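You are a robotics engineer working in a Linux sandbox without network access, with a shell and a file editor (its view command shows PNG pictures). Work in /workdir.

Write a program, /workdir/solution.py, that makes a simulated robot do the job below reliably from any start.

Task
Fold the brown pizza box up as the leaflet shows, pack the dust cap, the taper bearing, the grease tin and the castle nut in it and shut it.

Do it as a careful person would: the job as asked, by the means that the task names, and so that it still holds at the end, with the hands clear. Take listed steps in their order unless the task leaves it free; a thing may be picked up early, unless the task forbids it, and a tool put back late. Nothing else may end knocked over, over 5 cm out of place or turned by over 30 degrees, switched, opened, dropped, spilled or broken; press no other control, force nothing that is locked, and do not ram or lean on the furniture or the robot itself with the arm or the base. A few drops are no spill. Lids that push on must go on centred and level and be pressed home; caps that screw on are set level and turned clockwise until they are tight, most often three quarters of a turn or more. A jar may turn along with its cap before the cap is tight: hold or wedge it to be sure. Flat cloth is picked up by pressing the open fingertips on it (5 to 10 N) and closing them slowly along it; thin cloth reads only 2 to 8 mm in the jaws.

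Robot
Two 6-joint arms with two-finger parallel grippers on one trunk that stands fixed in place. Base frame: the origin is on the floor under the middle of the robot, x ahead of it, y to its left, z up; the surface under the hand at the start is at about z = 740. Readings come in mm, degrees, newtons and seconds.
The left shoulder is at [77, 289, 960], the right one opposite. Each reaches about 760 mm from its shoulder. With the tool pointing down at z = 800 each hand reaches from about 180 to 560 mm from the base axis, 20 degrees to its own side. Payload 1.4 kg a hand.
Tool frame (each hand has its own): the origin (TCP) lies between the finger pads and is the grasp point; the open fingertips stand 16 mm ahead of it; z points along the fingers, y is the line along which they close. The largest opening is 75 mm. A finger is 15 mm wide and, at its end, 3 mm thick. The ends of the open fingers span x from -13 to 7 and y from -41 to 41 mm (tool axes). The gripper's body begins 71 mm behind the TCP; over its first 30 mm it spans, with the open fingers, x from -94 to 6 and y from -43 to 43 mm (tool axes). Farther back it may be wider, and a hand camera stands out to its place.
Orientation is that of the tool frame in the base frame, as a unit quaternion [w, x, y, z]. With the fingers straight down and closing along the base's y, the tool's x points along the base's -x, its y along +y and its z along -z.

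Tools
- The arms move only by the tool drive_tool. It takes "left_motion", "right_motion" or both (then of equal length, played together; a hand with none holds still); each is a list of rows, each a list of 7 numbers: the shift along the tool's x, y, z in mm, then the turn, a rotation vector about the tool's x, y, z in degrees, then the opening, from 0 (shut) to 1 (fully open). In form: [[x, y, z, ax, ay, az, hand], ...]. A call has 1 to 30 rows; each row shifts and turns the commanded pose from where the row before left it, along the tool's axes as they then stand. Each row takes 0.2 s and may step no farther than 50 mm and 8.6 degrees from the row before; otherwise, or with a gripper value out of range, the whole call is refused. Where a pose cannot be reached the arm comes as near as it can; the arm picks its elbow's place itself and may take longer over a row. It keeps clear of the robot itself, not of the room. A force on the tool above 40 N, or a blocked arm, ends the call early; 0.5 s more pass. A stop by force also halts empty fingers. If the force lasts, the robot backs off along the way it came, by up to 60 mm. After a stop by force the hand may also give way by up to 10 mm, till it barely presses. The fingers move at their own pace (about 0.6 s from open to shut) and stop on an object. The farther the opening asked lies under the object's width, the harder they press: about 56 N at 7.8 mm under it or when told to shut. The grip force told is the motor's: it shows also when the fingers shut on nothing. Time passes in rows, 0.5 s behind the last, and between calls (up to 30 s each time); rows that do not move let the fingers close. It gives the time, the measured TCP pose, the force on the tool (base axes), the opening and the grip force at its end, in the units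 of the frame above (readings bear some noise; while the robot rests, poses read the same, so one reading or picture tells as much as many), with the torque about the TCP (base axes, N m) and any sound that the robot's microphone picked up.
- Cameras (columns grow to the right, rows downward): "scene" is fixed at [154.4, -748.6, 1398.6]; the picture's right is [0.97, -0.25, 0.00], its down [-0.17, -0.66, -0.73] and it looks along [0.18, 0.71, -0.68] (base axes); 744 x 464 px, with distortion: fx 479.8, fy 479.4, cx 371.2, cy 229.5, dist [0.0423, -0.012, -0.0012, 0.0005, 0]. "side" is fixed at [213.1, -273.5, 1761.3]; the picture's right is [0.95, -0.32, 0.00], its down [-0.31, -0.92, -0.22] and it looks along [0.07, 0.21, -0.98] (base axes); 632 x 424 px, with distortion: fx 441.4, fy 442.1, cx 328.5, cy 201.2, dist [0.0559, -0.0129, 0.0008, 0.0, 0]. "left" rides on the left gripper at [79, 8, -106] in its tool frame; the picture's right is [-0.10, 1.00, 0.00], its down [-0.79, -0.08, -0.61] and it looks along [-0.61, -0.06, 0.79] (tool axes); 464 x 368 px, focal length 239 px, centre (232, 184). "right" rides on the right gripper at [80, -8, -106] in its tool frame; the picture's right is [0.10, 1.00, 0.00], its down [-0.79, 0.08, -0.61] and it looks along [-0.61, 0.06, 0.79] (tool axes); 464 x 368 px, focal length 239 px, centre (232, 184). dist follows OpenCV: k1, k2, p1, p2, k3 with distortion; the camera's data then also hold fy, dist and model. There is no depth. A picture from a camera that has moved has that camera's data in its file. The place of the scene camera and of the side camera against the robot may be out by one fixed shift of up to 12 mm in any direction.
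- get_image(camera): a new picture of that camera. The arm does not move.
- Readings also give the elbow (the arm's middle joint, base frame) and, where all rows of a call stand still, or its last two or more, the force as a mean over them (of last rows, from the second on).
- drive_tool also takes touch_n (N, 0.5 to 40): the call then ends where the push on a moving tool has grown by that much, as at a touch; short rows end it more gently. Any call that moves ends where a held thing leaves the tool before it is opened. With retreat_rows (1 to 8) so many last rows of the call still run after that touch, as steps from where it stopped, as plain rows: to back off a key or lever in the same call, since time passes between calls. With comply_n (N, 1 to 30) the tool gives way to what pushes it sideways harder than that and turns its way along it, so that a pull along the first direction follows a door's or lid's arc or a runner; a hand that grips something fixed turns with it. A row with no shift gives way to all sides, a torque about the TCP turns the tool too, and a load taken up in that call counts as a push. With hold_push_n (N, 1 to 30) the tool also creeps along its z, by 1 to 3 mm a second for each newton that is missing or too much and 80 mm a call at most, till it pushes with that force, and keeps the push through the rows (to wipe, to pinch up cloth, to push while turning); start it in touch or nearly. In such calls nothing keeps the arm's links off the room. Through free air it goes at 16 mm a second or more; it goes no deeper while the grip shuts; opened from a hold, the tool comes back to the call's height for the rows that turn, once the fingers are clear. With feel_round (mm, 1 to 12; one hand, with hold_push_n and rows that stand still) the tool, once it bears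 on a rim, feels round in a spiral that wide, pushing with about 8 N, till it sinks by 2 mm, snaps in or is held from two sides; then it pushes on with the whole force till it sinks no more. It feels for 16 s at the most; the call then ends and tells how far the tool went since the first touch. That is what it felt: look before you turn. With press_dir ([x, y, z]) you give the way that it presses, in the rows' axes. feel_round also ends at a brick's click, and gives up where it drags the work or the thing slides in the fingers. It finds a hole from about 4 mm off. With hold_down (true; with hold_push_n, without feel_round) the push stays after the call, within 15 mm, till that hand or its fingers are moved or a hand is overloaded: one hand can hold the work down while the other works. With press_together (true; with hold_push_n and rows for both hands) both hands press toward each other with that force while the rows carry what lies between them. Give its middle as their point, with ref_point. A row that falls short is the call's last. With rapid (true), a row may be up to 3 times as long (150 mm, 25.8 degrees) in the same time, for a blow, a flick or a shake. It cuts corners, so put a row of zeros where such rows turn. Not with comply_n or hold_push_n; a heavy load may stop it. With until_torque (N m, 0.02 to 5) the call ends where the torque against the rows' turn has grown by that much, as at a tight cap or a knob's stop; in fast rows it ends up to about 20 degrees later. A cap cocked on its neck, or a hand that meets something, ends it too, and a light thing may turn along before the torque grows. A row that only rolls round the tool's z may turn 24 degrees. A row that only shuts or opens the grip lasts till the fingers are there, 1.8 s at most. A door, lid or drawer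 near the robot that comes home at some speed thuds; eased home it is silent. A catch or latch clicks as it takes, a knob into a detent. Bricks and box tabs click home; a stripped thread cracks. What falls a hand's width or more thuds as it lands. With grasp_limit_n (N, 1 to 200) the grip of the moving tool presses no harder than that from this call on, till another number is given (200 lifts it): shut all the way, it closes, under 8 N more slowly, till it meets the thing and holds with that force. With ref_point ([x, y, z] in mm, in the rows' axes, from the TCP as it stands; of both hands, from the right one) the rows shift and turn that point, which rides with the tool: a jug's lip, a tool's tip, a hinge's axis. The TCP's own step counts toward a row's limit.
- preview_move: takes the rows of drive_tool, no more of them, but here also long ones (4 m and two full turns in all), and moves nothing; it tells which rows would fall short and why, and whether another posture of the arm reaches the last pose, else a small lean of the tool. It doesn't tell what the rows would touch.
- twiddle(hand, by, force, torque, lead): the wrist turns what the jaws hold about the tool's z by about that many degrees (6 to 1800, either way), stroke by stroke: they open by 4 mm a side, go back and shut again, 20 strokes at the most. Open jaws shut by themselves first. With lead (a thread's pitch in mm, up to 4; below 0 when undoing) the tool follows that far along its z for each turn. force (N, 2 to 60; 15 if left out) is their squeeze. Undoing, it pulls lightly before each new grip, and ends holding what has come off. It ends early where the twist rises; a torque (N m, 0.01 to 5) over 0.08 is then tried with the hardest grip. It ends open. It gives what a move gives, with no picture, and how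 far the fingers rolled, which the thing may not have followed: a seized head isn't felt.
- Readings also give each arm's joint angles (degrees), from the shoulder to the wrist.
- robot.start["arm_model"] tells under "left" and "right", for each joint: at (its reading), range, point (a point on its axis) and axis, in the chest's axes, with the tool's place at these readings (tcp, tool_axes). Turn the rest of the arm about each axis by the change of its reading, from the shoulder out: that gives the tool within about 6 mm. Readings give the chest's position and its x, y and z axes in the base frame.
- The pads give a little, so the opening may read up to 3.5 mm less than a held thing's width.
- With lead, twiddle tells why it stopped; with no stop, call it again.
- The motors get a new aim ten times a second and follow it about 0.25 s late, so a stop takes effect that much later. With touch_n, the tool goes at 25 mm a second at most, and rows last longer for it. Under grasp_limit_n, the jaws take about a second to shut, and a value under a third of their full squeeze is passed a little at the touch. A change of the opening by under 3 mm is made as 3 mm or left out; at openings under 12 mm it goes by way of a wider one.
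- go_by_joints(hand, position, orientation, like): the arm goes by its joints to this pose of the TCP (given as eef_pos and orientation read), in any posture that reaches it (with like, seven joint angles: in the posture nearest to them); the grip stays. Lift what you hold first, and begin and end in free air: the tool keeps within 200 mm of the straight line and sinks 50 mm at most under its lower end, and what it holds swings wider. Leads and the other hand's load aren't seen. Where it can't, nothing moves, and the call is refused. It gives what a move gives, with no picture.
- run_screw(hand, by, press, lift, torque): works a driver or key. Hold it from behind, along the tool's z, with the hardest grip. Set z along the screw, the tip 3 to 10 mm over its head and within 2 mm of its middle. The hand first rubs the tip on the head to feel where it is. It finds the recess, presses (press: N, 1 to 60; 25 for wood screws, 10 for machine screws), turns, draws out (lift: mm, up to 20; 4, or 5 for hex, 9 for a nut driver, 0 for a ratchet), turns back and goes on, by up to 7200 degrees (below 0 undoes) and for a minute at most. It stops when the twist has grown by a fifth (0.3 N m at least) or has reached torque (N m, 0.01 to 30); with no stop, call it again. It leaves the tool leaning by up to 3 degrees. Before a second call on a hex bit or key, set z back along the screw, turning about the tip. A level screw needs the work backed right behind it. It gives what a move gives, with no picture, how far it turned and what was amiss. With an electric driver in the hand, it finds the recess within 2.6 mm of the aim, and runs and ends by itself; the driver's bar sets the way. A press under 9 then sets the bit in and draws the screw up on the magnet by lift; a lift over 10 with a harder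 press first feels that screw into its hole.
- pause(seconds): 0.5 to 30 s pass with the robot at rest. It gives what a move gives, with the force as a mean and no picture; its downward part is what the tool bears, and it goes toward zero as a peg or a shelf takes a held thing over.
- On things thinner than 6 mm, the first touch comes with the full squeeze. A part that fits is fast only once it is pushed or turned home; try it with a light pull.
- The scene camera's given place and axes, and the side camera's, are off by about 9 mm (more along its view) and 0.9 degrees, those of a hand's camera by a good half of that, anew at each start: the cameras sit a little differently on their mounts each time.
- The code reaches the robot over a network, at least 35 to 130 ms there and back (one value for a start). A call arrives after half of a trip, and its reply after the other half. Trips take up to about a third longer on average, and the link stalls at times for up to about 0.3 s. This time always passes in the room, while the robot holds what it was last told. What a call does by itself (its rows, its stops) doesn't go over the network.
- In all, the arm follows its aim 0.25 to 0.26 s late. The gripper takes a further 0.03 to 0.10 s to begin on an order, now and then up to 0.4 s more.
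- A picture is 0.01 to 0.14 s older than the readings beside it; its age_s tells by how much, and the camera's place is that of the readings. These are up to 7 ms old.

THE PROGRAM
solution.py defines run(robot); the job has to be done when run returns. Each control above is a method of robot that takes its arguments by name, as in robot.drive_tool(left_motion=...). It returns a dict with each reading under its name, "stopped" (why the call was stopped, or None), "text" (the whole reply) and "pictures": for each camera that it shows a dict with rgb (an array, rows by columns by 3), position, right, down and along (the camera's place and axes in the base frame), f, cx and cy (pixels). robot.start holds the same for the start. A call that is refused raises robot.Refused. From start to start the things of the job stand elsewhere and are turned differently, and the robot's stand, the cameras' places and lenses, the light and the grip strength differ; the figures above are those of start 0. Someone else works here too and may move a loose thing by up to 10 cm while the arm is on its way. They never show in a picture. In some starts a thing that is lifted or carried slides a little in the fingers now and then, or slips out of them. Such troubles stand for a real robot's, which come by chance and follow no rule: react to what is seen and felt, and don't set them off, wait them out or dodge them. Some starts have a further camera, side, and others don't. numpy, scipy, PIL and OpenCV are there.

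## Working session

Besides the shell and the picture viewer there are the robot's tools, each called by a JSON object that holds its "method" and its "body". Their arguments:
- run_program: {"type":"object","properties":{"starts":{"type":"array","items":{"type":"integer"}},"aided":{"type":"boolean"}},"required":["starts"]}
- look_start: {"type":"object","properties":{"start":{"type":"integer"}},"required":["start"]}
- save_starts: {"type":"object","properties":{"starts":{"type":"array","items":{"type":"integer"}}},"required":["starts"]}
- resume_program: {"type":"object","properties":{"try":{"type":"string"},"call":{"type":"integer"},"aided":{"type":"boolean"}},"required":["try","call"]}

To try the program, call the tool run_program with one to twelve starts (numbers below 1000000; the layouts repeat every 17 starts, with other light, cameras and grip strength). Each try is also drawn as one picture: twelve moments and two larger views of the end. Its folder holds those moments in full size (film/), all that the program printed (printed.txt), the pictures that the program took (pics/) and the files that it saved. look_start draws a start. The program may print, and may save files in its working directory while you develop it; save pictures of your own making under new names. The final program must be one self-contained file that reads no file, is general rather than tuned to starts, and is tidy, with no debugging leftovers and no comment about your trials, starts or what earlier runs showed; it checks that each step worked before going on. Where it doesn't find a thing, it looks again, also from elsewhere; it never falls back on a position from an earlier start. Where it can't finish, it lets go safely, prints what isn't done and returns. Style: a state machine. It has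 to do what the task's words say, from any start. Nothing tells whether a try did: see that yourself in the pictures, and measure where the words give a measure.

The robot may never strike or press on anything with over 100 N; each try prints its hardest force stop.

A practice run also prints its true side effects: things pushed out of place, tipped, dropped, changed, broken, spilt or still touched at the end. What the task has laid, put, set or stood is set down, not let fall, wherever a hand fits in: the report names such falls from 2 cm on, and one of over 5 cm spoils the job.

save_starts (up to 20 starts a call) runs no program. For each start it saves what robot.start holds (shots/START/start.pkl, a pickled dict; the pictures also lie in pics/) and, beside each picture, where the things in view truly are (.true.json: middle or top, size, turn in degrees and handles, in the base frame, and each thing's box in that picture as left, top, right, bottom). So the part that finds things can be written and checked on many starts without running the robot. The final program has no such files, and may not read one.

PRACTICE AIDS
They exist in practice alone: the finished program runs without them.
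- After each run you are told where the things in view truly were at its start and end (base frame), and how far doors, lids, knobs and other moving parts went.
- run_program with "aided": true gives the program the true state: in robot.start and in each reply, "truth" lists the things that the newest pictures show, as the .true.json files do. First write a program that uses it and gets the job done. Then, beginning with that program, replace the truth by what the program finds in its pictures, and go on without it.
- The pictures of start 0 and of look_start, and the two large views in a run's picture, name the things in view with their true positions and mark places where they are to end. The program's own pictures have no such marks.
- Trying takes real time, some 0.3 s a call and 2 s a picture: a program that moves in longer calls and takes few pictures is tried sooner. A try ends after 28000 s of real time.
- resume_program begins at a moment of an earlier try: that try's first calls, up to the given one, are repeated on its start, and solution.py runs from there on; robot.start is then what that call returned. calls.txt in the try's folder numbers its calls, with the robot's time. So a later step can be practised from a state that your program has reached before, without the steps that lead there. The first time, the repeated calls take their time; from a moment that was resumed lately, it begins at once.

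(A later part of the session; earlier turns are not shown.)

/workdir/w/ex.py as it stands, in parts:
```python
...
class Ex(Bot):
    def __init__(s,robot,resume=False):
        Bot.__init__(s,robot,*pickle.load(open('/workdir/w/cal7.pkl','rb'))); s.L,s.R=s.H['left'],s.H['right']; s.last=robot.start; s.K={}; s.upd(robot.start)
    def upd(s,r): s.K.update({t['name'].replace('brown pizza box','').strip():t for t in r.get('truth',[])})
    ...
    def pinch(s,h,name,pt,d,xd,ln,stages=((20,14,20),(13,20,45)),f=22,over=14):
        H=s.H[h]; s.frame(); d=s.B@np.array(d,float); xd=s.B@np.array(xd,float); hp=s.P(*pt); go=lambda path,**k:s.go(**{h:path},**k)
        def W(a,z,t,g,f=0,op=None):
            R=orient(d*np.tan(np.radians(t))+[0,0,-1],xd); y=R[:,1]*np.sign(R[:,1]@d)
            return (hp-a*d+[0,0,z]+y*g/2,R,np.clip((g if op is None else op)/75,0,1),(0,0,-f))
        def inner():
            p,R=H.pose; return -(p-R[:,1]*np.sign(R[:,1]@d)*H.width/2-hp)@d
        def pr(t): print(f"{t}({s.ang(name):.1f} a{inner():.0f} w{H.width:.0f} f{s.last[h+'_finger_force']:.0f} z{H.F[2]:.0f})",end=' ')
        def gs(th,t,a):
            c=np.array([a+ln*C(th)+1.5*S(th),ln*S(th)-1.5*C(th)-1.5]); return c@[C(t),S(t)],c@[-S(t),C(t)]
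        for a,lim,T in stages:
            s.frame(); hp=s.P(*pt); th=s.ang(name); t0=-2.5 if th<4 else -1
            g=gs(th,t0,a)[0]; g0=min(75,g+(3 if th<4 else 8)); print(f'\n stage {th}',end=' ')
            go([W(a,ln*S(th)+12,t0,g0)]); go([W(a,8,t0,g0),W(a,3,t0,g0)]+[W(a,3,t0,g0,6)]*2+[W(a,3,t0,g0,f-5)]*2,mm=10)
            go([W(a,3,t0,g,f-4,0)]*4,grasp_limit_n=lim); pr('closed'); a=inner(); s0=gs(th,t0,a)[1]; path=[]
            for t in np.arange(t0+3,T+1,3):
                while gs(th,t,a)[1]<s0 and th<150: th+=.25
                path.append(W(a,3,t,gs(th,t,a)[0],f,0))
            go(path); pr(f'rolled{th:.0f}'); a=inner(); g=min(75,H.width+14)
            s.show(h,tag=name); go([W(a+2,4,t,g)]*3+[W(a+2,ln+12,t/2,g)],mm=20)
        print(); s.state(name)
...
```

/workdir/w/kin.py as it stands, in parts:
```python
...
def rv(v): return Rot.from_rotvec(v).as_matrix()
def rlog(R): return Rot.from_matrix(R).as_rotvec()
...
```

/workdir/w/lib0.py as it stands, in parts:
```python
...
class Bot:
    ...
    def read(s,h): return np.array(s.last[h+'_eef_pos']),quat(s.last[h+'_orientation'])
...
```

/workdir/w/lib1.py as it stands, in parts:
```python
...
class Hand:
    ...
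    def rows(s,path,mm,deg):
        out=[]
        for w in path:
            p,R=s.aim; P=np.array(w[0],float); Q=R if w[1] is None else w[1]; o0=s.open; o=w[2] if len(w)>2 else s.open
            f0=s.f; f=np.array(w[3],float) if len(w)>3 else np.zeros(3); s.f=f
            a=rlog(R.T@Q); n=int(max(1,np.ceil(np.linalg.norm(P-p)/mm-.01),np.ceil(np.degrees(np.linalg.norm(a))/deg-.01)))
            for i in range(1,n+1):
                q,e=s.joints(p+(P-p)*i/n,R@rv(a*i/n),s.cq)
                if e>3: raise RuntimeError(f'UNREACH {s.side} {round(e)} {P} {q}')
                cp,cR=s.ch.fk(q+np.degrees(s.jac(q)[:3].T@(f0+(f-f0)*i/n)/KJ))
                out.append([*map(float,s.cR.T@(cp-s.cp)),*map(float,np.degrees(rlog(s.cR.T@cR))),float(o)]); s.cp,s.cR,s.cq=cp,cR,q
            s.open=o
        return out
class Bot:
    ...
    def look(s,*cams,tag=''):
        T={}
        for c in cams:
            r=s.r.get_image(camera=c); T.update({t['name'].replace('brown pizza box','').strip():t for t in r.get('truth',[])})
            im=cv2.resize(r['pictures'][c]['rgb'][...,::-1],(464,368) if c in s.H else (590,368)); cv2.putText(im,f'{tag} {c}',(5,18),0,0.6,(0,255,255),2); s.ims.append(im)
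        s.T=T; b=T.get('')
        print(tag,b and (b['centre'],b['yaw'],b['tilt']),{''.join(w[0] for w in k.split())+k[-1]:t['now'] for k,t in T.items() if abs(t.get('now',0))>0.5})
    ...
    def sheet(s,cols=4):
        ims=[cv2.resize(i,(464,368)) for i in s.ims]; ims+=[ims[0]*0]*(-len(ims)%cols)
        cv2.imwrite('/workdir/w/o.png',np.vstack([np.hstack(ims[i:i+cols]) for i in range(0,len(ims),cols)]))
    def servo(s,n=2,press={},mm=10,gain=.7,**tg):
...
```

{"method": "resume_program", "body": {"try": "024_start7", "call": 41, "aided": true}}

```text
refused: call: 1 to 40 in that try
```

{"method": "resume_program", "body": {"try": "024_start7", "call": 40, "aided": true}}

```text
start 7: the program ran to its end; ended at 77 s after 8 calls; force stops 0; side effects: none; picture: runs/026_start7/film.png
truly, at the start (base frame, mm): brown pizza box middle [433.0, -53.0, 741.0], turned 0.0 degrees; dust cap middle [291.0, -372.0, 749.0], turned -15.0 degrees; brown pizza box inside top [433.0, -51.0, 743.0], turned 0.0 degrees; taper bearing middle [398.0, -391.0, 749.0], turned -2.0 degrees; grease tin middle [548.0, 400.0, 749.0], turned -127.0 degrees; castle nut middle [306.0, 323.0, 749.0], turned 110.0 degrees; brown pizza box left front ear middle [323.0, -167.0, 741.0], turned to -0.0 degrees (shut 90.0, open 0.0); brown pizza box wall top middle [433.0, -196.0, 741.0], turned to -0.0 degrees (shut 90.0, open 0.0); brown pizza box front wall middle [433.0, -168.0, 741.0], turned to -0.0 degrees (shut 90.0, open 0.0); brown pizza box inner wall middle [432.0, -225.0, 741.0], turned to -0.0 degrees (shut 90.0, open 0.0); brown pizza box left side middle [323.0, -52.0, 741.0], turned to 0.0 degrees (shut 90.0, open 0.0); brown pizza box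 left back ear middle [324.0, 62.0, 741.0], turned to 0.0 degrees (shut 90.0, open 0.0); brown pizza box right front ear middle [542.0, -168.0, 741.0], turned to -0.0 degrees (shut 90.0, open 0.0); brown pizza box left lid wing middle [335.0, 175.0, 741.0], turned to 0.0 degrees (shut 90.0, open 0.0); brown pizza box back wall middle [434.0, 62.0, 741.0], turned to -0.0 degrees (shut 90.0, open 0.0); brown pizza box right side middle [543.0, -53.0, 741.0], turned to 0.0 degrees (shut 90.0, open 0.0)
truly, at the end (base frame, mm): brown pizza box middle [454.0, -51.0, 742.0], turned 3.0 degrees; dust cap middle [291.0, -372.0, 749.0], turned -15.0 degrees; brown pizza box inside top [454.0, -49.0, 743.0], turned 3.0 degrees; taper bearing middle [398.0, -391.0, 749.0], turned -2.0 degrees; grease tin middle [548.0, 400.0, 749.0], turned -127.0 degrees; castle nut middle [306.0, 323.0, 749.0], turned 110.0 degrees; brown pizza box left side middle [347.0, -57.0, 752.0], turned to 24.1 degrees (shut 90.0, open 0.0); brown pizza box right side middle [563.0, -45.0, 742.0], turned to 0.0 degrees (shut 90.0, open 0.0); brown pizza box right back ear middle [557.0, 69.0, 742.0], turned to 0.1 degrees (shut 90.0, open 0.0); brown pizza box back wall middle [448.0, 64.0, 742.0], turned to 0.0 degrees (shut 90.0, open 0.0); brown pizza box left front ear middle [353.0, -172.0, 752.0], turned to -0.0 degrees (shut 90.0, open 0.0); brown pizza box left back ear middle [341.0, 57.0, 752.0], turned to 0.0 degrees (shut 90.0, open 0.0); brown pizza box front wall middle [460.0, -166.0, 742.0], turned to 0.0 degrees (shut 90.0, open 0.0); brown pizza box right front ear middle [569.0, -160.0, 742.0], turned to 0.0 degrees (shut 90.0, open 0.0); brown pizza box wall top middle [462.0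, -195.0, 742.0], turned to -0.1 degrees (shut 90.0, open 0.0); brown pizza box inner wall middle [463.0, -223.0, 742.0], turned to -0.0 degrees (shut 90.0, open 0.0)
truly, parts that move: brown pizza box left front ear turns from 90 (shut) to 0 (open) degrees: -0 at the start, -0 to -0 on the way, -0 at the end; brown pizza box wall top turns from 90 (shut) to 0 (open) degrees: -0 at the start, -0.1 to -0 on the way, -0.1 at the end; brown pizza box front wall turns from 90 (shut) to 0 (open) degrees: -0 at the start, -0 to 0.1 on the way, 0 at the end; brown pizza box inner wall turns from 90 (shut) to 0 (open) degrees: -0 at the start, -0 to -0 on the way, -0 at the end; brown pizza box left side turns from 90 (shut) to 0 (open) degrees: 0 at the start, 0 to 50.8 on the way, 24.1 at the end; brown pizza box left back ear turns from 90 (shut) to 0 (open) degrees: 0 at the start, 0 to 0 on the way, 0 at the end; brown pizza box right front ear turns from 90 (shut) to 0 (open) degrees: -0 at the start, -0 to -0 on the way, 0 at the end; brown pizza box left lid wing turns from 90 (shut) to 0 (open) degrees: 0 at the start, 0 to 0.1 on the way, 0.1 at the end
ERR Refused('row 3 steps farther than a row can; nothing moved') [42, 9, 53, 68, 54]
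end [454.0, -51.0, 742.0] 3.0 0 {'lse': 24.1}
```

```bash
cd /workdir; python3 - <<'E'
s=open('w/lib1.py').read()
s=s.replace("""                out.append([*map(float,s.cR.T@(cp-s.cp)),*map(float,np.degrees(rlog(s.cR.T@cR))),float(o)]); s.cp,s.cR,s.cq=cp,cR,q
""","""                dr=rlog(s.cR.T@cR); dp=cp-s.cp; m=int(max(np.linalg.norm(dp)/45,np.degrees(np.linalg.norm(dr))/8.3))+1
                for j in range(m): out.append([*map(float,(s.cR@rv(dr*j/m)).T@dp/m),*map(float,np.degrees(dr)/m),float(o)])
                s.cp,s.cR,s.cq=cp,cR,q
""")
open('w/lib1.py','w').write(s)
E
```

```text
(no output)
```

{"method": "resume_program", "body": {"try": "024_start7", "call": 40, "aided": true}}

```text
start 7: the program ran to its end; ended at 174 s after 111 calls; force stops 0; side effects: kit box is still touched; picture: runs/027_start7/film.png
truly, at the start (base frame, mm): brown pizza box middle [433.0, -53.0, 741.0], turned 0.0 degrees; dust cap middle [291.0, -372.0, 749.0], turned -15.0 degrees; brown pizza box inside top [433.0, -51.0, 743.0], turned 0.0 degrees; taper bearing middle [398.0, -391.0, 749.0], turned -2.0 degrees; grease tin middle [548.0, 400.0, 749.0], turned -127.0 degrees; castle nut middle [306.0, 323.0, 749.0], turned 110.0 degrees; brown pizza box left front ear middle [323.0, -167.0, 741.0], turned to -0.0 degrees (shut 90.0, open 0.0); brown pizza box wall top middle [433.0, -196.0, 741.0], turned to -0.0 degrees (shut 90.0, open 0.0); brown pizza box front wall middle [433.0, -168.0, 741.0], turned to -0.0 degrees (shut 90.0, open 0.0); brown pizza box inner wall middle [432.0, -225.0, 741.0], turned to -0.0 degrees (shut 90.0, open 0.0); brown pizza box left side middle [323.0, -52.0, 741.0], turned to 0.0 degrees (shut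 90.0, open 0.0); brown pizza box left back ear middle [324.0, 62.0, 741.0], turned to 0.0 degrees (shut 90.0, open 0.0); brown pizza box right front ear middle [542.0, -168.0, 741.0], turned to -0.0 degrees (shut 90.0, open 0.0); brown pizza box left lid wing middle [335.0, 175.0, 741.0], turned to 0.0 degrees (shut 90.0, open 0.0); brown pizza box back wall middle [434.0, 62.0, 741.0], turned to -0.0 degrees (shut 90.0, open 0.0); brown pizza box right side middle [543.0, -53.0, 741.0], turned to 0.0 degrees (shut 90.0, open 0.0)
truly, at the end (base frame, mm): brown pizza box middle [461.0, -55.0, 741.0], turned 2.0 degrees; dust cap middle [291.0, -372.0, 749.0], turned -15.0 degrees; brown pizza box inside top [461.0, -53.0, 743.0], turned 2.0 degrees; taper bearing middle [398.0, -391.0, 749.0], turned -2.0 degrees; grease tin middle [548.0, 400.0, 749.0], turned -127.0 degrees; castle nut middle [306.0, 323.0, 749.0], turned 110.0 degrees; brown pizza box left side middle [379.0, -58.0, 767.0], turned to 93.2 degrees (shut 90.0, open 0.0); brown pizza box right side middle [571.0, -51.0, 742.0], turned to 0.1 degrees (shut 90.0, open 0.0); brown pizza box left front ear middle [364.0, -167.0, 768.0], turned to -41.2 degrees (shut 90.0, open 0.0); brown pizza box left back ear middle [356.0, 48.0, 768.0], turned to -41.2 degrees (shut 90.0, open 0.0); brown pizza box right back ear middle [566.0, 63.0, 742.0], turned to 0.1 degrees (shut 90.0, open 0.0); brown pizza box right front ear middle [575.0, -166.0, 742.0], turned to 0.0 degrees (shut 90.0, open 0.0); brown pizza box back wall middle [457.0, 60.0, 742.0], turned to 0.0 degrees (shut 90.0, open 0.0); brown pizza box front wall middle [466.0, -170.0, 742.0], turned to 0.0 degrees (shut 90.0, open 0.0); brown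 pizza box wall top middle [467.0, -199.0, 742.0], turned to -0.1 degrees (shut 90.0, open 0.0); brown pizza box inner wall middle [468.0, -227.0, 742.0], turned to -0.0 degrees (shut 90.0, open 0.0)
truly, parts that move: brown pizza box left front ear turns from 90 (shut) to 0 (open) degrees: -0 at the start, -78.7 to -0 on the way, -41.2 at the end; brown pizza box wall top turns from 90 (shut) to 0 (open) degrees: -0 at the start, -0.1 to -0 on the way, -0.1 at the end; brown pizza box front wall turns from 90 (shut) to 0 (open) degrees: -0 at the start, -0 to -0 on the way, 0 at the end; brown pizza box inner wall turns from 90 (shut) to 0 (open) degrees: -0 at the start, -0 to -0 on the way, -0 at the end; brown pizza box left side turns from 90 (shut) to 0 (open) degrees: 0 at the start, 0 to 161.1 on the way, 93.2 at the end; brown pizza box left back ear turns from 90 (shut) to 0 (open) degrees: 0 at the start, -78.7 to 0 on the way, -41.2 at the end; brown pizza box right front ear turns from 90 (shut) to 0 (open) degrees: -0 at the start, -0 to -0 on the way, 0 at the end; brown pizza box left lid wing turns from 90 (shut) to 0 (open) degrees: 0 at the start, 0 to 0.1 on the way, 0.1 at the end
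45 41.7 458.0 f [ 4.7  3.1 -0.3] F [-2.8 -2.8 -1.6] e [2.7 1.4 0.7] Lf [  0.3  -0.3 -18. ]
   rest 24.6
75 72.3 460.0 f [11.2  5.5 -8.8] F [-3.7 -1.7  4.4] e [-4.1  0.1 -1.3] Lf [ -1.9   1.7 -18. ]
   rest 35.8
100 88.1 461.0 f [ 7.9  3.4 -6.3] F [-5.5 -2.6  1.7] e [0.3 0.7 0. ] Lf [ -9.9   9.8 -18. ]
   rest 48.8
125 114.3 461.0 f [ 6.9  2.8 -3.8] F [-4.5 -1.2  0.7] e [0.2 0.8 0.7] Lf [-12.6  12.8 -18. ]
   rest 64.9
150 141.0 461.0 f [ 7.1  3.6 -6.8] F [-3.   0.8  8.1] e [0.2 0.4 0.6] Lf [-11.6  12.2 -18. ]
   rest 80.5
170 161.1 461.0 f [ 11.1   5.7 -17.5] F [-11.2  -0.4  20.2] e [-0.1  0.8 -0.2] Lf [-11.4  12.1 -18. ]
   rest 93.2
end [461.0, -55.0, 741.0] 2.0 0 {'lse': 93.2, 'lfer': -41.2, 'lber': -41.2}
```

```bash
cd /workdir
cat > w/core.py <<'E'
import numpy as np
import cv2
from scipy.spatial.transform import Rotation

# ---------------------------------------------------------------- geometry

UP = np.array([0.0, 0.0, 1.0])


def sin(degrees):
    return np.sin(np.radians(degrees))


def cos(degrees):
    return np.cos(np.radians(degrees))


def tan(degrees):
    return np.tan(np.radians(degrees))


def vec(*values):
    return np.array(values, float)


def norm(v):
    return float(np.linalg.norm(v))


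def unit(v):
    return np.asarray(v, float) / norm(v)


def rotation(rotvec):
    """Matrix of a rotation vector given in degrees."""
    return cv2.Rodrigues(np.radians(np.asarray(rotvec, float)))[0]


def rotvec(matrix):
    return np.degrees(Rotation.from_matrix(matrix).as_rotvec())


def axes(z, x):
    """Tool axes with the fingers along z and the camera side towards x."""
    z = unit(z)
    y = unit(np.cross(z, x))
    return np.column_stack([np.cross(y, z), y, z])


def wrap(degrees):
    return (degrees + 180.0) % 360.0 - 180.0


class Trouble(Exception):
    """A step has not gone as planned."""


# -------------------------------------------------------------------- arms

JOINTS = [0, 1, 3, 4, 5, 6]
JOINT_STIFFNESS = vec(150, 230, 150, 32, 18, 10)  # N m per radian
TIP = vec(0, 0, 16)
OPEN = 75.0
NO_FORCE = np.zeros(3)


class Way:
    """A waypoint: the point between the fingertips, tool axes, opening in mm, and the force to exert."""

    def __init__(self, tip, turn, grip, force=NO_FORCE):
        self.tip, self.turn = np.array(tip, float), turn
        self.grip, self.force = float(grip), np.array(force, float)

    def but(self, shift=0.0, **changes):
        values = dict(tip=self.tip + shift, turn=self.turn, grip=self.grip, force=self.force)
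        return Way(**{**values, **changes})

    def towards(self, other, share):
        turn = self.turn @ rotation(rotvec(self.turn.T @ other.turn) * share)
        mix = lambda a, b: a + (b - a) * share
        return Way(mix(self.tip, other.tip), turn, mix(self.grip, other.grip), mix(self.force, other.force))


class Arm:
    """One arm: its kinematics, the errors of its readings, and its springy joints."""

    def __init__(self, start, name):
        model, chest = start["arm_model"][name], np.array(start["chest position"])
        self.name = name
        self.zero = np.array(model["at"])[JOINTS]
        self.limits = np.array(model["range"])[JOINTS]
        self.points = np.array(model["point"])[JOINTS] + chest
        self.hinges = np.array([unit(axis) for axis in np.array(model["axis"])[JOINTS]])
        self.tcp = np.array(model["tcp"]) + chest
        left, _, right = np.linalg.svd(np.array(model["tool_axes"]).T)
        self.tool = left @ right
        self.errors = np.zeros(12)  # joint offsets, shift and turn of the shoulder
        self.read(start)
        self.settle(min(self.width, OPEN))

    def forward(self, joints):
        """TCP, tool axes, and a point and the direction of each joint's axis."""
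        turn, shift, points, hinges = np.eye(3), np.zeros(3), [], []
        for point, hinge, angle in zip(self.points, self.hinges, joints - self.zero):
            points.append(turn @ point + shift)
            hinges.append(turn @ hinge)
            step = rotation(hinge * angle)
            shift = turn @ (point - step @ point) + shift
            turn = turn @ step
        return turn @ self.tcp + shift, turn @ self.tool, np.array(points), np.array(hinges)

    def inverse(self, tcp, turn, joints, margin=0.0, rounds=60):
        for _ in range(rounds):
            at, held, points, hinges = self.forward(joints)
            miss = np.r_[tcp - at, 200 * np.radians(rotvec(turn @ held.T))]
            if norm(miss) < 0.03:
                break
            jacobian = np.vstack([np.cross(hinges, at - points).T, 200 * hinges.T])
            step = np.degrees(jacobian.T @ np.linalg.solve(jacobian @ jacobian.T + 25 * np.eye(6), miss))
            joints = joints + step * min(1.0, 15 / np.abs(step).max())
            joints = np.clip(joints, self.limits[:, 0] + margin, self.limits[:, 1] - margin)
        return joints, norm(miss)

    def true_pose(self, joints, errors=None):
        """Where the fingertips truly are at these joint readings."""
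        errors = self.errors if errors is None else errors
        tcp, turn = self.forward(joints + errors[:6])[:2]
        base, shoulder = rotation(errors[9:12]), self.points[0]
        return base @ (tcp + turn @ TIP - shoulder) + shoulder + errors[6:9], base @ turn

    def joints_for(self, way, near):
        """The joint readings at which the fingertips are truly at a waypoint, and by how much they miss."""
        base, shoulder = rotation(self.errors[9:12]), self.points[0]
        turn = base.T @ way.turn
        tcp = base.T @ (way.tip - self.errors[6:9] - shoulder) + shoulder - turn @ TIP
        joints, miss = self.inverse(tcp, turn, near + self.errors[:6], margin=-10)
        return joints - self.errors[:6], miss

    def tip_jacobian(self, joints):
        tcp, turn, points, hinges = self.forward(joints)
        return np.cross(hinges, tcp + turn @ TIP - points).T / 1000

    def stiffness(self):
        """Stiffness at the fingertips, in N per mm."""
        jacobian = self.tip_jacobian(self.aim_joints)
        return np.linalg.inv(jacobian @ np.diag(1 / JOINT_STIFFNESS) @ jacobian.T) / 1000

    def read(self, reply):
        w, x, y, z = reply[self.name + "_orientation"]
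        self.reading = np.array(reply[self.name + "_eef_pos"]), Rotation.from_quat([x, y, z, w]).as_matrix()
        self.joints = self.inverse(*self.reading, np.array(reply[self.name + "_joint angles"])[JOINTS], -10, 4)[0]
        self.width = reply[self.name + "_width"]
        self.squeeze = reply[self.name + "_finger_force"]
        self.load = np.array(reply[self.name + "_contact_force"])

    def settle(self, grip):
        """Take the measured pose as the commanded one."""
        self.command, self.aim_joints = self.reading, self.joints
        self.aim = Way(*self.true_pose(self.joints), grip)

    @property
    def now(self):
        return Way(*self.true_pose(self.joints), self.width)

    def solve(self, way, near):
        """Joint readings at a waypoint, and the joint command that exerts its force there."""
        joints, miss = self.joints_for(way, near)
        loaded = joints + np.degrees(self.tip_jacobian(joints).T @ way.force / JOINT_STIFFNESS)
        if miss > 1 or (loaded < self.limits[:, 0] + 1).any() or (loaded > self.limits[:, 1] - 1).any():
            raise Trouble(f"the {self.name} hand cannot reach {way.tip.round()} {loaded.round()}")
        return joints, loaded


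class Body:
    """Moves both arms along waypoints."""

    def __init__(self, robot):
        self.robot = robot
        self.arms = [Arm(robot.start, name) for name in ("left", "right")]
        self.reply = robot.start
        self.clicks = 0

    def take(self, reply):
        self.reply = reply
        for arm in self.arms:
            arm.read(reply)
        return reply

    def plan(self, paths, mm, degrees):
        """Rows for each arm, with the aim that stands after each row."""
        state = {arm: (arm.aim, arm.aim_joints, arm.command) for arm in paths}
        rows = []
        for index in range(max(map(len, paths.values()))):
            legs = {arm: (state[arm][0], path[min(index, len(path) - 1)]) for arm, path in paths.items()}
            count = max(max(norm(b.tip - a.tip) / mm, norm(rotvec(a.turn.T @ b.turn)) / degrees,
                            norm(b.force - a.force) / 5) for a, b in legs.values())
            count = max(1, int(np.ceil(count - 0.01)))
            for step in range(1, count + 1):
                goals = {}
                for arm, (a, b) in legs.items():
                    way = a.towards(b, step / count)
                    joints, loaded = arm.solve(way, state[arm][1])
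                    goals[arm] = way, joints, arm.forward(loaded)[:2]
                moves = {arm: (goals[arm][2][0] - state[arm][2][0], rotvec(state[arm][2][1].T @ goals[arm][2][1]))
                         for arm in paths}
                parts = 1 + int(max(max(norm(shift) / 48, norm(turn) / 8.4) for shift, turn in moves.values()))
                for part in range(parts):
                    row = {}
                    for arm, (shift, turn) in moves.items():
                        held = state[arm][2][1] @ rotation(turn * part / parts)
                        grip = np.clip(goals[arm][0].grip / OPEN, 0, 1)
                        row[arm] = [float(x) for x in (*held.T @ shift / parts, *turn / parts, grip)]
                    rows.append(row)
                state = goals
        return rows, state

    def move(self, paths, mm=30, degrees=7, **options):
        """Play the paths (arm: waypoints) together. A stop raises Trouble."""
        rows, state = self.plan(paths, mm, degrees)
        for first in range(0, len(rows), 30):
            motions = {arm.name + "_motion": [row[arm] for row in rows[first:first + 30]] for arm in paths}
            reply = self.take(self.robot.drive_tool(**motions, **options))
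            self.clicks += "click" in reply["text"]
            if reply["stopped"] or "out of reach" in reply["text"]:
                for arm in paths:
                    arm.settle(min(arm.width, OPEN))
                raise Trouble(reply["stopped"] or [l for l in reply["text"].split("\n") if "reach" in l][0])
        for arm in paths:
            arm.aim, arm.aim_joints, arm.command = state[arm]

    def corrected(self, arm, gain=0.7, level=False, most=20.0):
        """The force that would bring the fingertips to their aim; if level, without changing the push down."""
        miss, stiffness = arm.aim.tip - arm.now.tip, arm.stiffness()
        if level:
            change = np.r_[np.linalg.solve(np.linalg.inv(stiffness)[:2, :2], miss[:2]), 0]
        else:
            change = stiffness @ miss
        force = arm.aim.force + gain * change * min(1.0, 6 / max(norm(change), 1e-6))
        return force * min(1.0, most / max(norm(force), 1e-6))
E
cat > w/job.py <<'E'
from core import *

# --------------------------------------------------------------------- job

TABLE = 740.0
CARD = 3.0
SET_SHARE, SET_FROM = 0.64, 15.0  # a crease keeps this share of what it was bent beyond this angle


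class Flap:
    """A panel that lies flat at first: a point on its crease, the way it points, and its length."""

    def __init__(self, name, point, outward, length):
        self.name, self.point, self.outward, self.length = name, vec(*point, 0), vec(*outward, 0), length


class Job:
    # ---- frames
    def at(self, u, v, w=0.0):
        return self.box.point(vec(u, v, w))

    def held(self, z, x):
        return axes(self.box.direction(z), self.box.direction(x))

    def go(self, arm, *ways, **options):
        self.body.move({arm: list(ways)}, **options)

    def travel(self, arm, way, clear=85.0):
        """Go up, across and down to a waypoint."""
        height = max(TABLE + clear, way.tip[2])
        start = arm.aim.but(force=NO_FORCE)
        lifted = start.but(UP * max(0.0, height - start.tip[2]))
        self.go(arm, lifted, way.but(UP * (height - way.tip[2])), way)

    def park(self, arm):
        side = 1 if arm.name == "left" else -1
        self.travel(arm, Way(vec(270, side * 290, TABLE + 170), axes(-UP, vec(-1, side, 0)), OPEN))

    # ---- holding the blank down
    def pin(self, arm, way, push=18.0):
        self.travel(arm, way.but(UP * 12))
        self.go(arm, way, way.but(force=-5 * UP), way.but(force=-5 * UP), mm=5)
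        landed = way.but(tip=arm.now.tip, force=-push * UP)
        self.go(arm, landed, landed)
        self.pinned = arm, arm.now.tip

    def unpin(self):
        arm, _ = self.pinned
        free = arm.aim.but(tip=arm.now.tip, force=NO_FORCE)
        self.go(arm, free, free.but(UP * 15), mm=8)
        self.pinned = None

    def drift(self):
        arm, tip = self.pinned
        return (arm.now.tip - tip) * vec(1, 1, 0)

    def push_along(self, arm, ways, mm=8, tolerance=3.0, tries=3, most=16.0):
        """Follow waypoints against the springs of the card, while the other hand pins the blank."""
        holder, _ = self.pinned
        for way in ways:
            for _ in range(tries):
                force = self.body.corrected(arm, most=most)
                brace = holder.aim.force * UP - 0.4 * force * vec(1, 1, 0)
                self.body.move({arm: [way.but(self.drift(), force=force)], holder: [holder.aim.but(force=brace)]}, mm=mm)
                if norm(arm.aim.tip - arm.now.tip) < tolerance:
                    break
            self.trace(arm)

    def ease_back(self, arm, ways):
        """Go back along waypoints while the force dies away."""
        holder, force = self.pinned[0], arm.aim.force
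        shares = np.linspace(1, 0, len(ways) + 1)[1:] ** 2
        self.body.move({arm: [way.but(self.drift(), force=force * share) for way, share in zip(ways, shares)],
                        holder: [holder.aim.but(force=holder.aim.force * vec(share, share, 1)) for share in shares]}, mm=12)

    def drag(self, arm, spot, side, goal, yaw):
        """Slide the blank under two fingertips until its base is at goal, turned by yaw."""
        way = Way(self.at(*spot, CARD), self.held(-UP, side), OPEN)
        self.pin(arm, way, push=10)
        turn = rotation(UP * wrap(yaw - self.box.yaw))
        tip = vec(*goal, TABLE) + turn @ (arm.now.tip - self.at(0, 0))
        end = Way(tip, turn @ way.turn, OPEN, arm.aim.force)
        self.go(arm, end, mm=12, degrees=3)
        for _ in range(6):
            if norm((end.tip - arm.now.tip)[:2]) < 4:
                break
            self.go(arm, end.but(force=self.body.corrected(arm, gain=0.9, level=True)))
        self.unpin()

    # ---- folding
    def prise(self, arm, flap, side, angle, roll, push=(17, 21), squeeze=15):
        """Straddle the crease, pinch the flap's edge against the fingertip on the blank, and roll it up."""
        outward, crease = self.box.direction(flap.outward), self.box.point(flap.point)
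        side = self.box.direction(side)

        def way(inset, height, tilt, span, push=0.0, grip=None):
            turn = axes(outward * tan(tilt) - UP, side)
            across = outward * cos(tilt) + UP * sin(tilt)
            tip = crease - inset * outward + height * UP + across * span / 2
            return Way(tip, turn, span if grip is None else grip, -push * UP)

        def edge(angle, tilt, inset):
            """The flap's edge as seen from the inner fingertip: along the jaws, and up the fingers."""
            far = inset + flap.length * cos(angle) + CARD / 2 * sin(angle)
            high = flap.length * sin(angle) - CARD / 2 * (1 + cos(angle))
            return far * cos(tilt) + high * sin(tilt), high * cos(tilt) - far * sin(tilt)

        def inset_now():
            now = arm.now
            across = now.turn[:, 1] * np.sign(now.turn[:, 1] @ outward)
            return (crease - now.tip + across * now.grip / 2) @ outward

        flat = angle < 4
        inset, tilt = (min(20.0, OPEN - 3 - flap.length), -2.5) if flat else (13.0, -1.0)
        span = edge(angle, tilt, inset)[0]
        wide = min(OPEN, span + (3 if flat else 8))
        self.travel(arm, way(inset, flap.length * sin(angle) + 14, tilt, wide))
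        self.go(arm, way(inset, 8, tilt, wide), way(inset, CARD, tilt, wide), *[way(inset, CARD, tilt, wide, 6)] * 2,
                *[way(inset, CARD, tilt, wide, push[0])] * 2, mm=10)
        self.go(arm, *[way(inset, CARD, tilt, span, push[0], 0)] * 4, grasp_limit_n=squeeze)
        self.trace(arm, "closed", inset_now())
        inset = inset_now()
        depth, path = edge(angle, tilt, inset)[1], []
        for tilt in np.arange(tilt + 3, roll + 1, 3):
            while edge(angle, tilt, inset)[1] < depth:
                angle += 0.25
            path.append(way(inset, CARD, tilt, edge(angle, tilt, inset)[0], push[1], 0))
        self.go(arm, *path)
        self.trace(arm, "rolled", inset_now())
        inset, wide = inset_now() + 2, min(OPEN, arm.width + 14)
        arm.aim = arm.aim.but(grip=wide)
        self.go(arm, *[way(inset, 4, tilt, wide)] * 3, way(inset, flap.length * sin(angle) + 20, tilt / 2, wide), mm=20)

    def sweep(self, arm, flap, turn, angle, peak):
        """Carry the raised flap over with the shut fingertips until it is bent to peak."""
        outward, crease = self.box.direction(flap.outward), self.box.point(flap.point) + UP * CARD / 2
        lean = np.degrees(np.arctan2(-turn[:, 2] @ outward, -turn[2, 2])) - 8
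        depth = np.clip(flap.length * sin(angle) - 2, 6, 12)

        def way(angle, back=0.0):
            along = lambda a: outward * cos(a) + UP * sin(a)
            face = max(angle, 90 - lean)
            tip = crease + flap.length * along(angle) - depth * along(face) + (4 + back) * along(face - 90)
            return Way(tip, turn, 0)

        self.travel(arm, way(angle, 14))
        steps = np.linspace(angle, peak, int((peak - angle) / 12) + 2)
        self.push_along(arm, [way(angle, -2)] + [way(a) for a in steps[1:]])
        self.push_along(arm, [way(peak)], tolerance=1.5)
        rest = SET_SHARE * (peak - SET_FROM)
        self.ease_back(arm, [way(a) for a in np.linspace(peak, rest - 15, 8)[1:]] + [way(rest - 15, 8)])
E
cat > w/dev.py <<'E'
import pickle, os, traceback
from job import *
np.set_printoptions(precision=1,suppress=True,linewidth=200)
NAMES={'near side':'left side','far side':'right side','near wing':'left lid wing','far wing':'right lid wing','flap':'lid flap','near front ear':'left front ear','far front ear':'right front ear','near back ear':'left back ear','far back ear':'right back ear'}
class TBox:
    flip=1
    def direction(s,d): return rotation(UP*s.yaw)@(np.array(d,float)*[1,s.flip,1])
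    def point(s,p): return s.centre+s.direction(p)
class Spy:
    def __init__(s,r): s.r=r; s.start=r.start; s.K={}; s.n=0; s.upd(r.start); s.Refused=r.Refused; s.log={}
    def upd(s,r): s.K.update({t['name'].replace('brown pizza box','').strip():t for t in r.get('truth',[])})
    def __getattr__(s,k):
        def f(**kw):
            r=getattr(s.r,k)(**kw); s.n+=1; s.upd(r)
            for l in r['text'].split('\n'):
                if any(w in l for w in('sound','click','heard','leant','thud')): print('  >',l[:150])
            return r
        return f
class Dev(Job):
    watch=()
    def __init__(s,robot,resume=None):
        s.robot=Spy(robot); s.body=Body(s.robot); s.L,s.R=s.body.arms; s.ims=[]; s.pinned=None
        st,cal=pickle.load(open('/workdir/w/cal7.pkl','rb'))
        for a in s.body.arms:
            b=Arm(st,a.name); a.__dict__.update({k:getattr(b,k) for k in('zero','points','hinges','tcp','tool')}); a.errors=np.array(cal[a.name][:12]); a.read(robot.start); a.settle(min(a.width,75))
        s.box=TBox(); s.frame()
    def frame(s): t=s.robot.K['']; s.box.centre=vec(*t['centre'][:2],TABLE); s.box.yaw=t['yaw']
    def ang(s,n): return s.robot.K.get(NAMES.get(n,n),{}).get('now',0)
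    def trace(s,arm,tag='',x=None):
        a='/'.join(f'{s.ang(n):.0f}' for n in s.watch)
        if tag: print(f'{tag}({a} a{x:.0f} w{arm.width:.0f} f{arm.squeeze:.0f} F{arm.load})',end=' ')
        else: print(f'{a}[e{norm(arm.aim.tip-arm.now.tip):.0f} f{norm(arm.aim.force):.0f}]',end=' ')
    def show(s,*cams,tag=''):
        for c in cams:
            r=s.robot.get_image(camera=c)
            if 'pictures' not in r: continue
            im=cv2.resize(r['pictures'][c]['rgb'][...,::-1],(464,368)); cv2.putText(im,f'{tag} {c}',(5,18),0,0.6,(0,255,255),2); s.ims.append(im)
    def state(s,tag=''):
        s.frame(); b=s.robot.K['']; print('\n#',s.robot.n,tag,b['centre'],b['yaw'],b['tilt'],{''.join(w[0] for w in k.split())+k[-1]:round(t['now']) for k,t in s.robot.K.items() if abs(t.get('now',0))>1.5})
    def sheet(s,cols=4):
        if not s.ims: return
        ims=s.ims[-12:]; ims+=[ims[0]*0]*(-len(ims)%cols)
        cv2.imwrite('/workdir/w/o.png',np.vstack([np.hstack(ims[i:i+cols]) for i in range(0,len(ims),cols)]))
def wrap_run(fn):
    def run(robot):
        j=Dev(robot)
        try: fn(j)
        except Exception as e: print('\nERR',repr(e)[:300],[(f.name,f.lineno) for f in traceback.extract_tb(e.__traceback__)][1:])
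        j.show('left','right','side','scene',tag='end'); j.state('end'); j.sheet()
        pickle.dump({k:v for k,v in j.body.reply.items() if k!='pictures'}|{'truth':list(j.robot.K.values())},open('last.pkl','wb'))
    return run
E
cat > w/dry.py <<'E'
"""dry run of solution.py: python3 w/dry.py [runs/NNN/last.pkl]"""
import sys,pickle,runpy,os; sys.path.insert(0,'/workdir/w')
from core import *
class Fake:
    Refused=RuntimeError
    def __init__(s):
        st,_=pickle.load(open('/workdir/w/cal7.pkl','rb')); s.start=dict(st); s.start['truth']=[dict(name='brown pizza box',centre=[433,-53,741],yaw=0,tilt=0)]
        if len(sys.argv)>1 and sys.argv[1].endswith('pkl'): s.start.update(pickle.load(open(sys.argv[1],'rb')))
        s.t=s.start['truth']; s.worst=[9e9,None]
    def reply(s):
        r=dict(s.start); r.update(text='',stopped=None,truth=s.t); r.pop('pictures',None); return r
    def drive_tool(s,**k): return s.reply()
    def get_image(s,**k): return s.reply()
    pause=get_image
import core,dev
om=Body.move; osolve=Arm.solve; stats={}
def move(s,paths,*a,**k):
    rows,state=s.plan(paths,*( a or (k.get('mm',30),k.get('degrees',7))))
    for arm in paths: arm.aim,arm.aim_joints,arm.command=state[arm]; arm.joints=arm.aim_joints; arm.width=max(0,min(75,arm.aim.grip)) if arm.aim.grip>0 or 'grasp_limit_n' not in k else arm.width
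    s.robot.n+=1
def solve(s,way,near):
    j,l=osolve(s,way,near); m=np.minimum(l-s.limits[:,0],s.limits[:,1]-l); i=m.argmin(); d=stats.setdefault(s.name,{})
    if m[i]<d.get('margin',[99])[0]: d['margin']=[round(m[i]),i+1,way.tip.round().tolist()]
    if j[2]<d.get('elbow',999): d['elbow']=round(j[2])
    tcp,R,P,A=s.forward(j)
    for q in (P[4],P[5],tcp+R@vec(79,0,-106),tcp+R@vec(-94,0,-85)):
        c=norm([max(0,q[0]-130),max(0,q[2]-920)])
        if c<d.get('plat',999): d['plat']=round(c)
    return j,l
Body.move=move; Arm.solve=solve
ost=dev.Dev.state
def state(s,tag=''):
    if tag=='drag': s.robot.K['']['centre']=[*s.goal,741]; s.robot.K['']['yaw']=0
    s.frame(); print(tag,stats); stats.clear()
dev.Dev.state=state; dev.Dev.trace=lambda *a:None
os.chdir('/tmp'); runpy.run_path('/workdir/solution.py')['run'](Fake())
E
cat > solution.py <<'E'
import sys; sys.path.insert(0,'/workdir/w')
from dev import *
@wrap_run
def run(j):
    L,R=j.L,j.R; j.park(L); j.goal=(350,-60)
    j.drag(R,(0,-10),(0,-1,0),j.goal,0); j.show('right'); j.state('drag')
    for name,s,push in (('near side',-1,(17,21)),('far side',1,(14,14))):
        j.watch=[name]; f=Flap(name,(84*s,-55),(s,0),51)
        for roll in (20,26):
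            j.prise(R,f,(0,-1,0),j.ang(name),roll,push); j.show('right',tag=name); j.state(name)
        f=Flap(name,(84*s,0),(s,0),51); turn=j.held((.25 if s<0 else -.1,.4,-1),(0,-1,0))
        j.travel(R,Way(j.at(150*s,0,85),turn,0))
        j.pin(L,Way(j.at(-48*s,0,3),j.held((.15,-.8,-1),(0,1,0)),0))
        j.sweep(R,f,turn,max(j.ang(name),12),150); j.show('right',tag=name); j.unpin(); j.park(L); j.state(name)
E
python3 w/dry.py
```

```text
drag {'left': {'margin': [4, np.int64(4), [261.0, 63.0, 993.0]], 'elbow': 81, 'plat': 143}, 'right': {'margin': [12, np.int64(4), [433.0, -63.0, 825.0]], 'elbow': 55, 'plat': 191}}
near side {'right': {'margin': [26, np.int64(4), [350.0, -70.0, 825.0]], 'elbow': 87, 'plat': 126}}
near side {'right': {'margin': [27, np.int64(4), [252.0, -115.0, 747.0]], 'elbow': 98, 'plat': 126}}
near side {'right': {'margin': [25, np.int64(4), [251.0, -115.0, 825.0]], 'elbow': 107, 'plat': 53}, 'left': {'margin': [22, np.int64(4), [270.0, 290.0, 910.0]], 'elbow': 88, 'plat': 141}}
far side {'right': {'margin': [11, np.int64(4), [451.0, -115.0, 825.0]], 'elbow': 57, 'plat': 96}}
far side {'right': {'margin': [11, np.int64(4), [451.0, -115.0, 825.0]], 'elbow': 57, 'plat': 271}}

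ERR Trouble('the right hand cannot reach [500. -60. 825.] [ 23.  75.  17.  91.  67. -63.]') [('run', 12), ('travel', 33), ('go', 26), ('move', 18), ('plan', 202), ('solve', 22), ('solve', 170)]
end {'right': {'margin': [12, np.int64(4), [490.0, -71.0, 825.0]], 'elbow': 44, 'plat': 303}}
```

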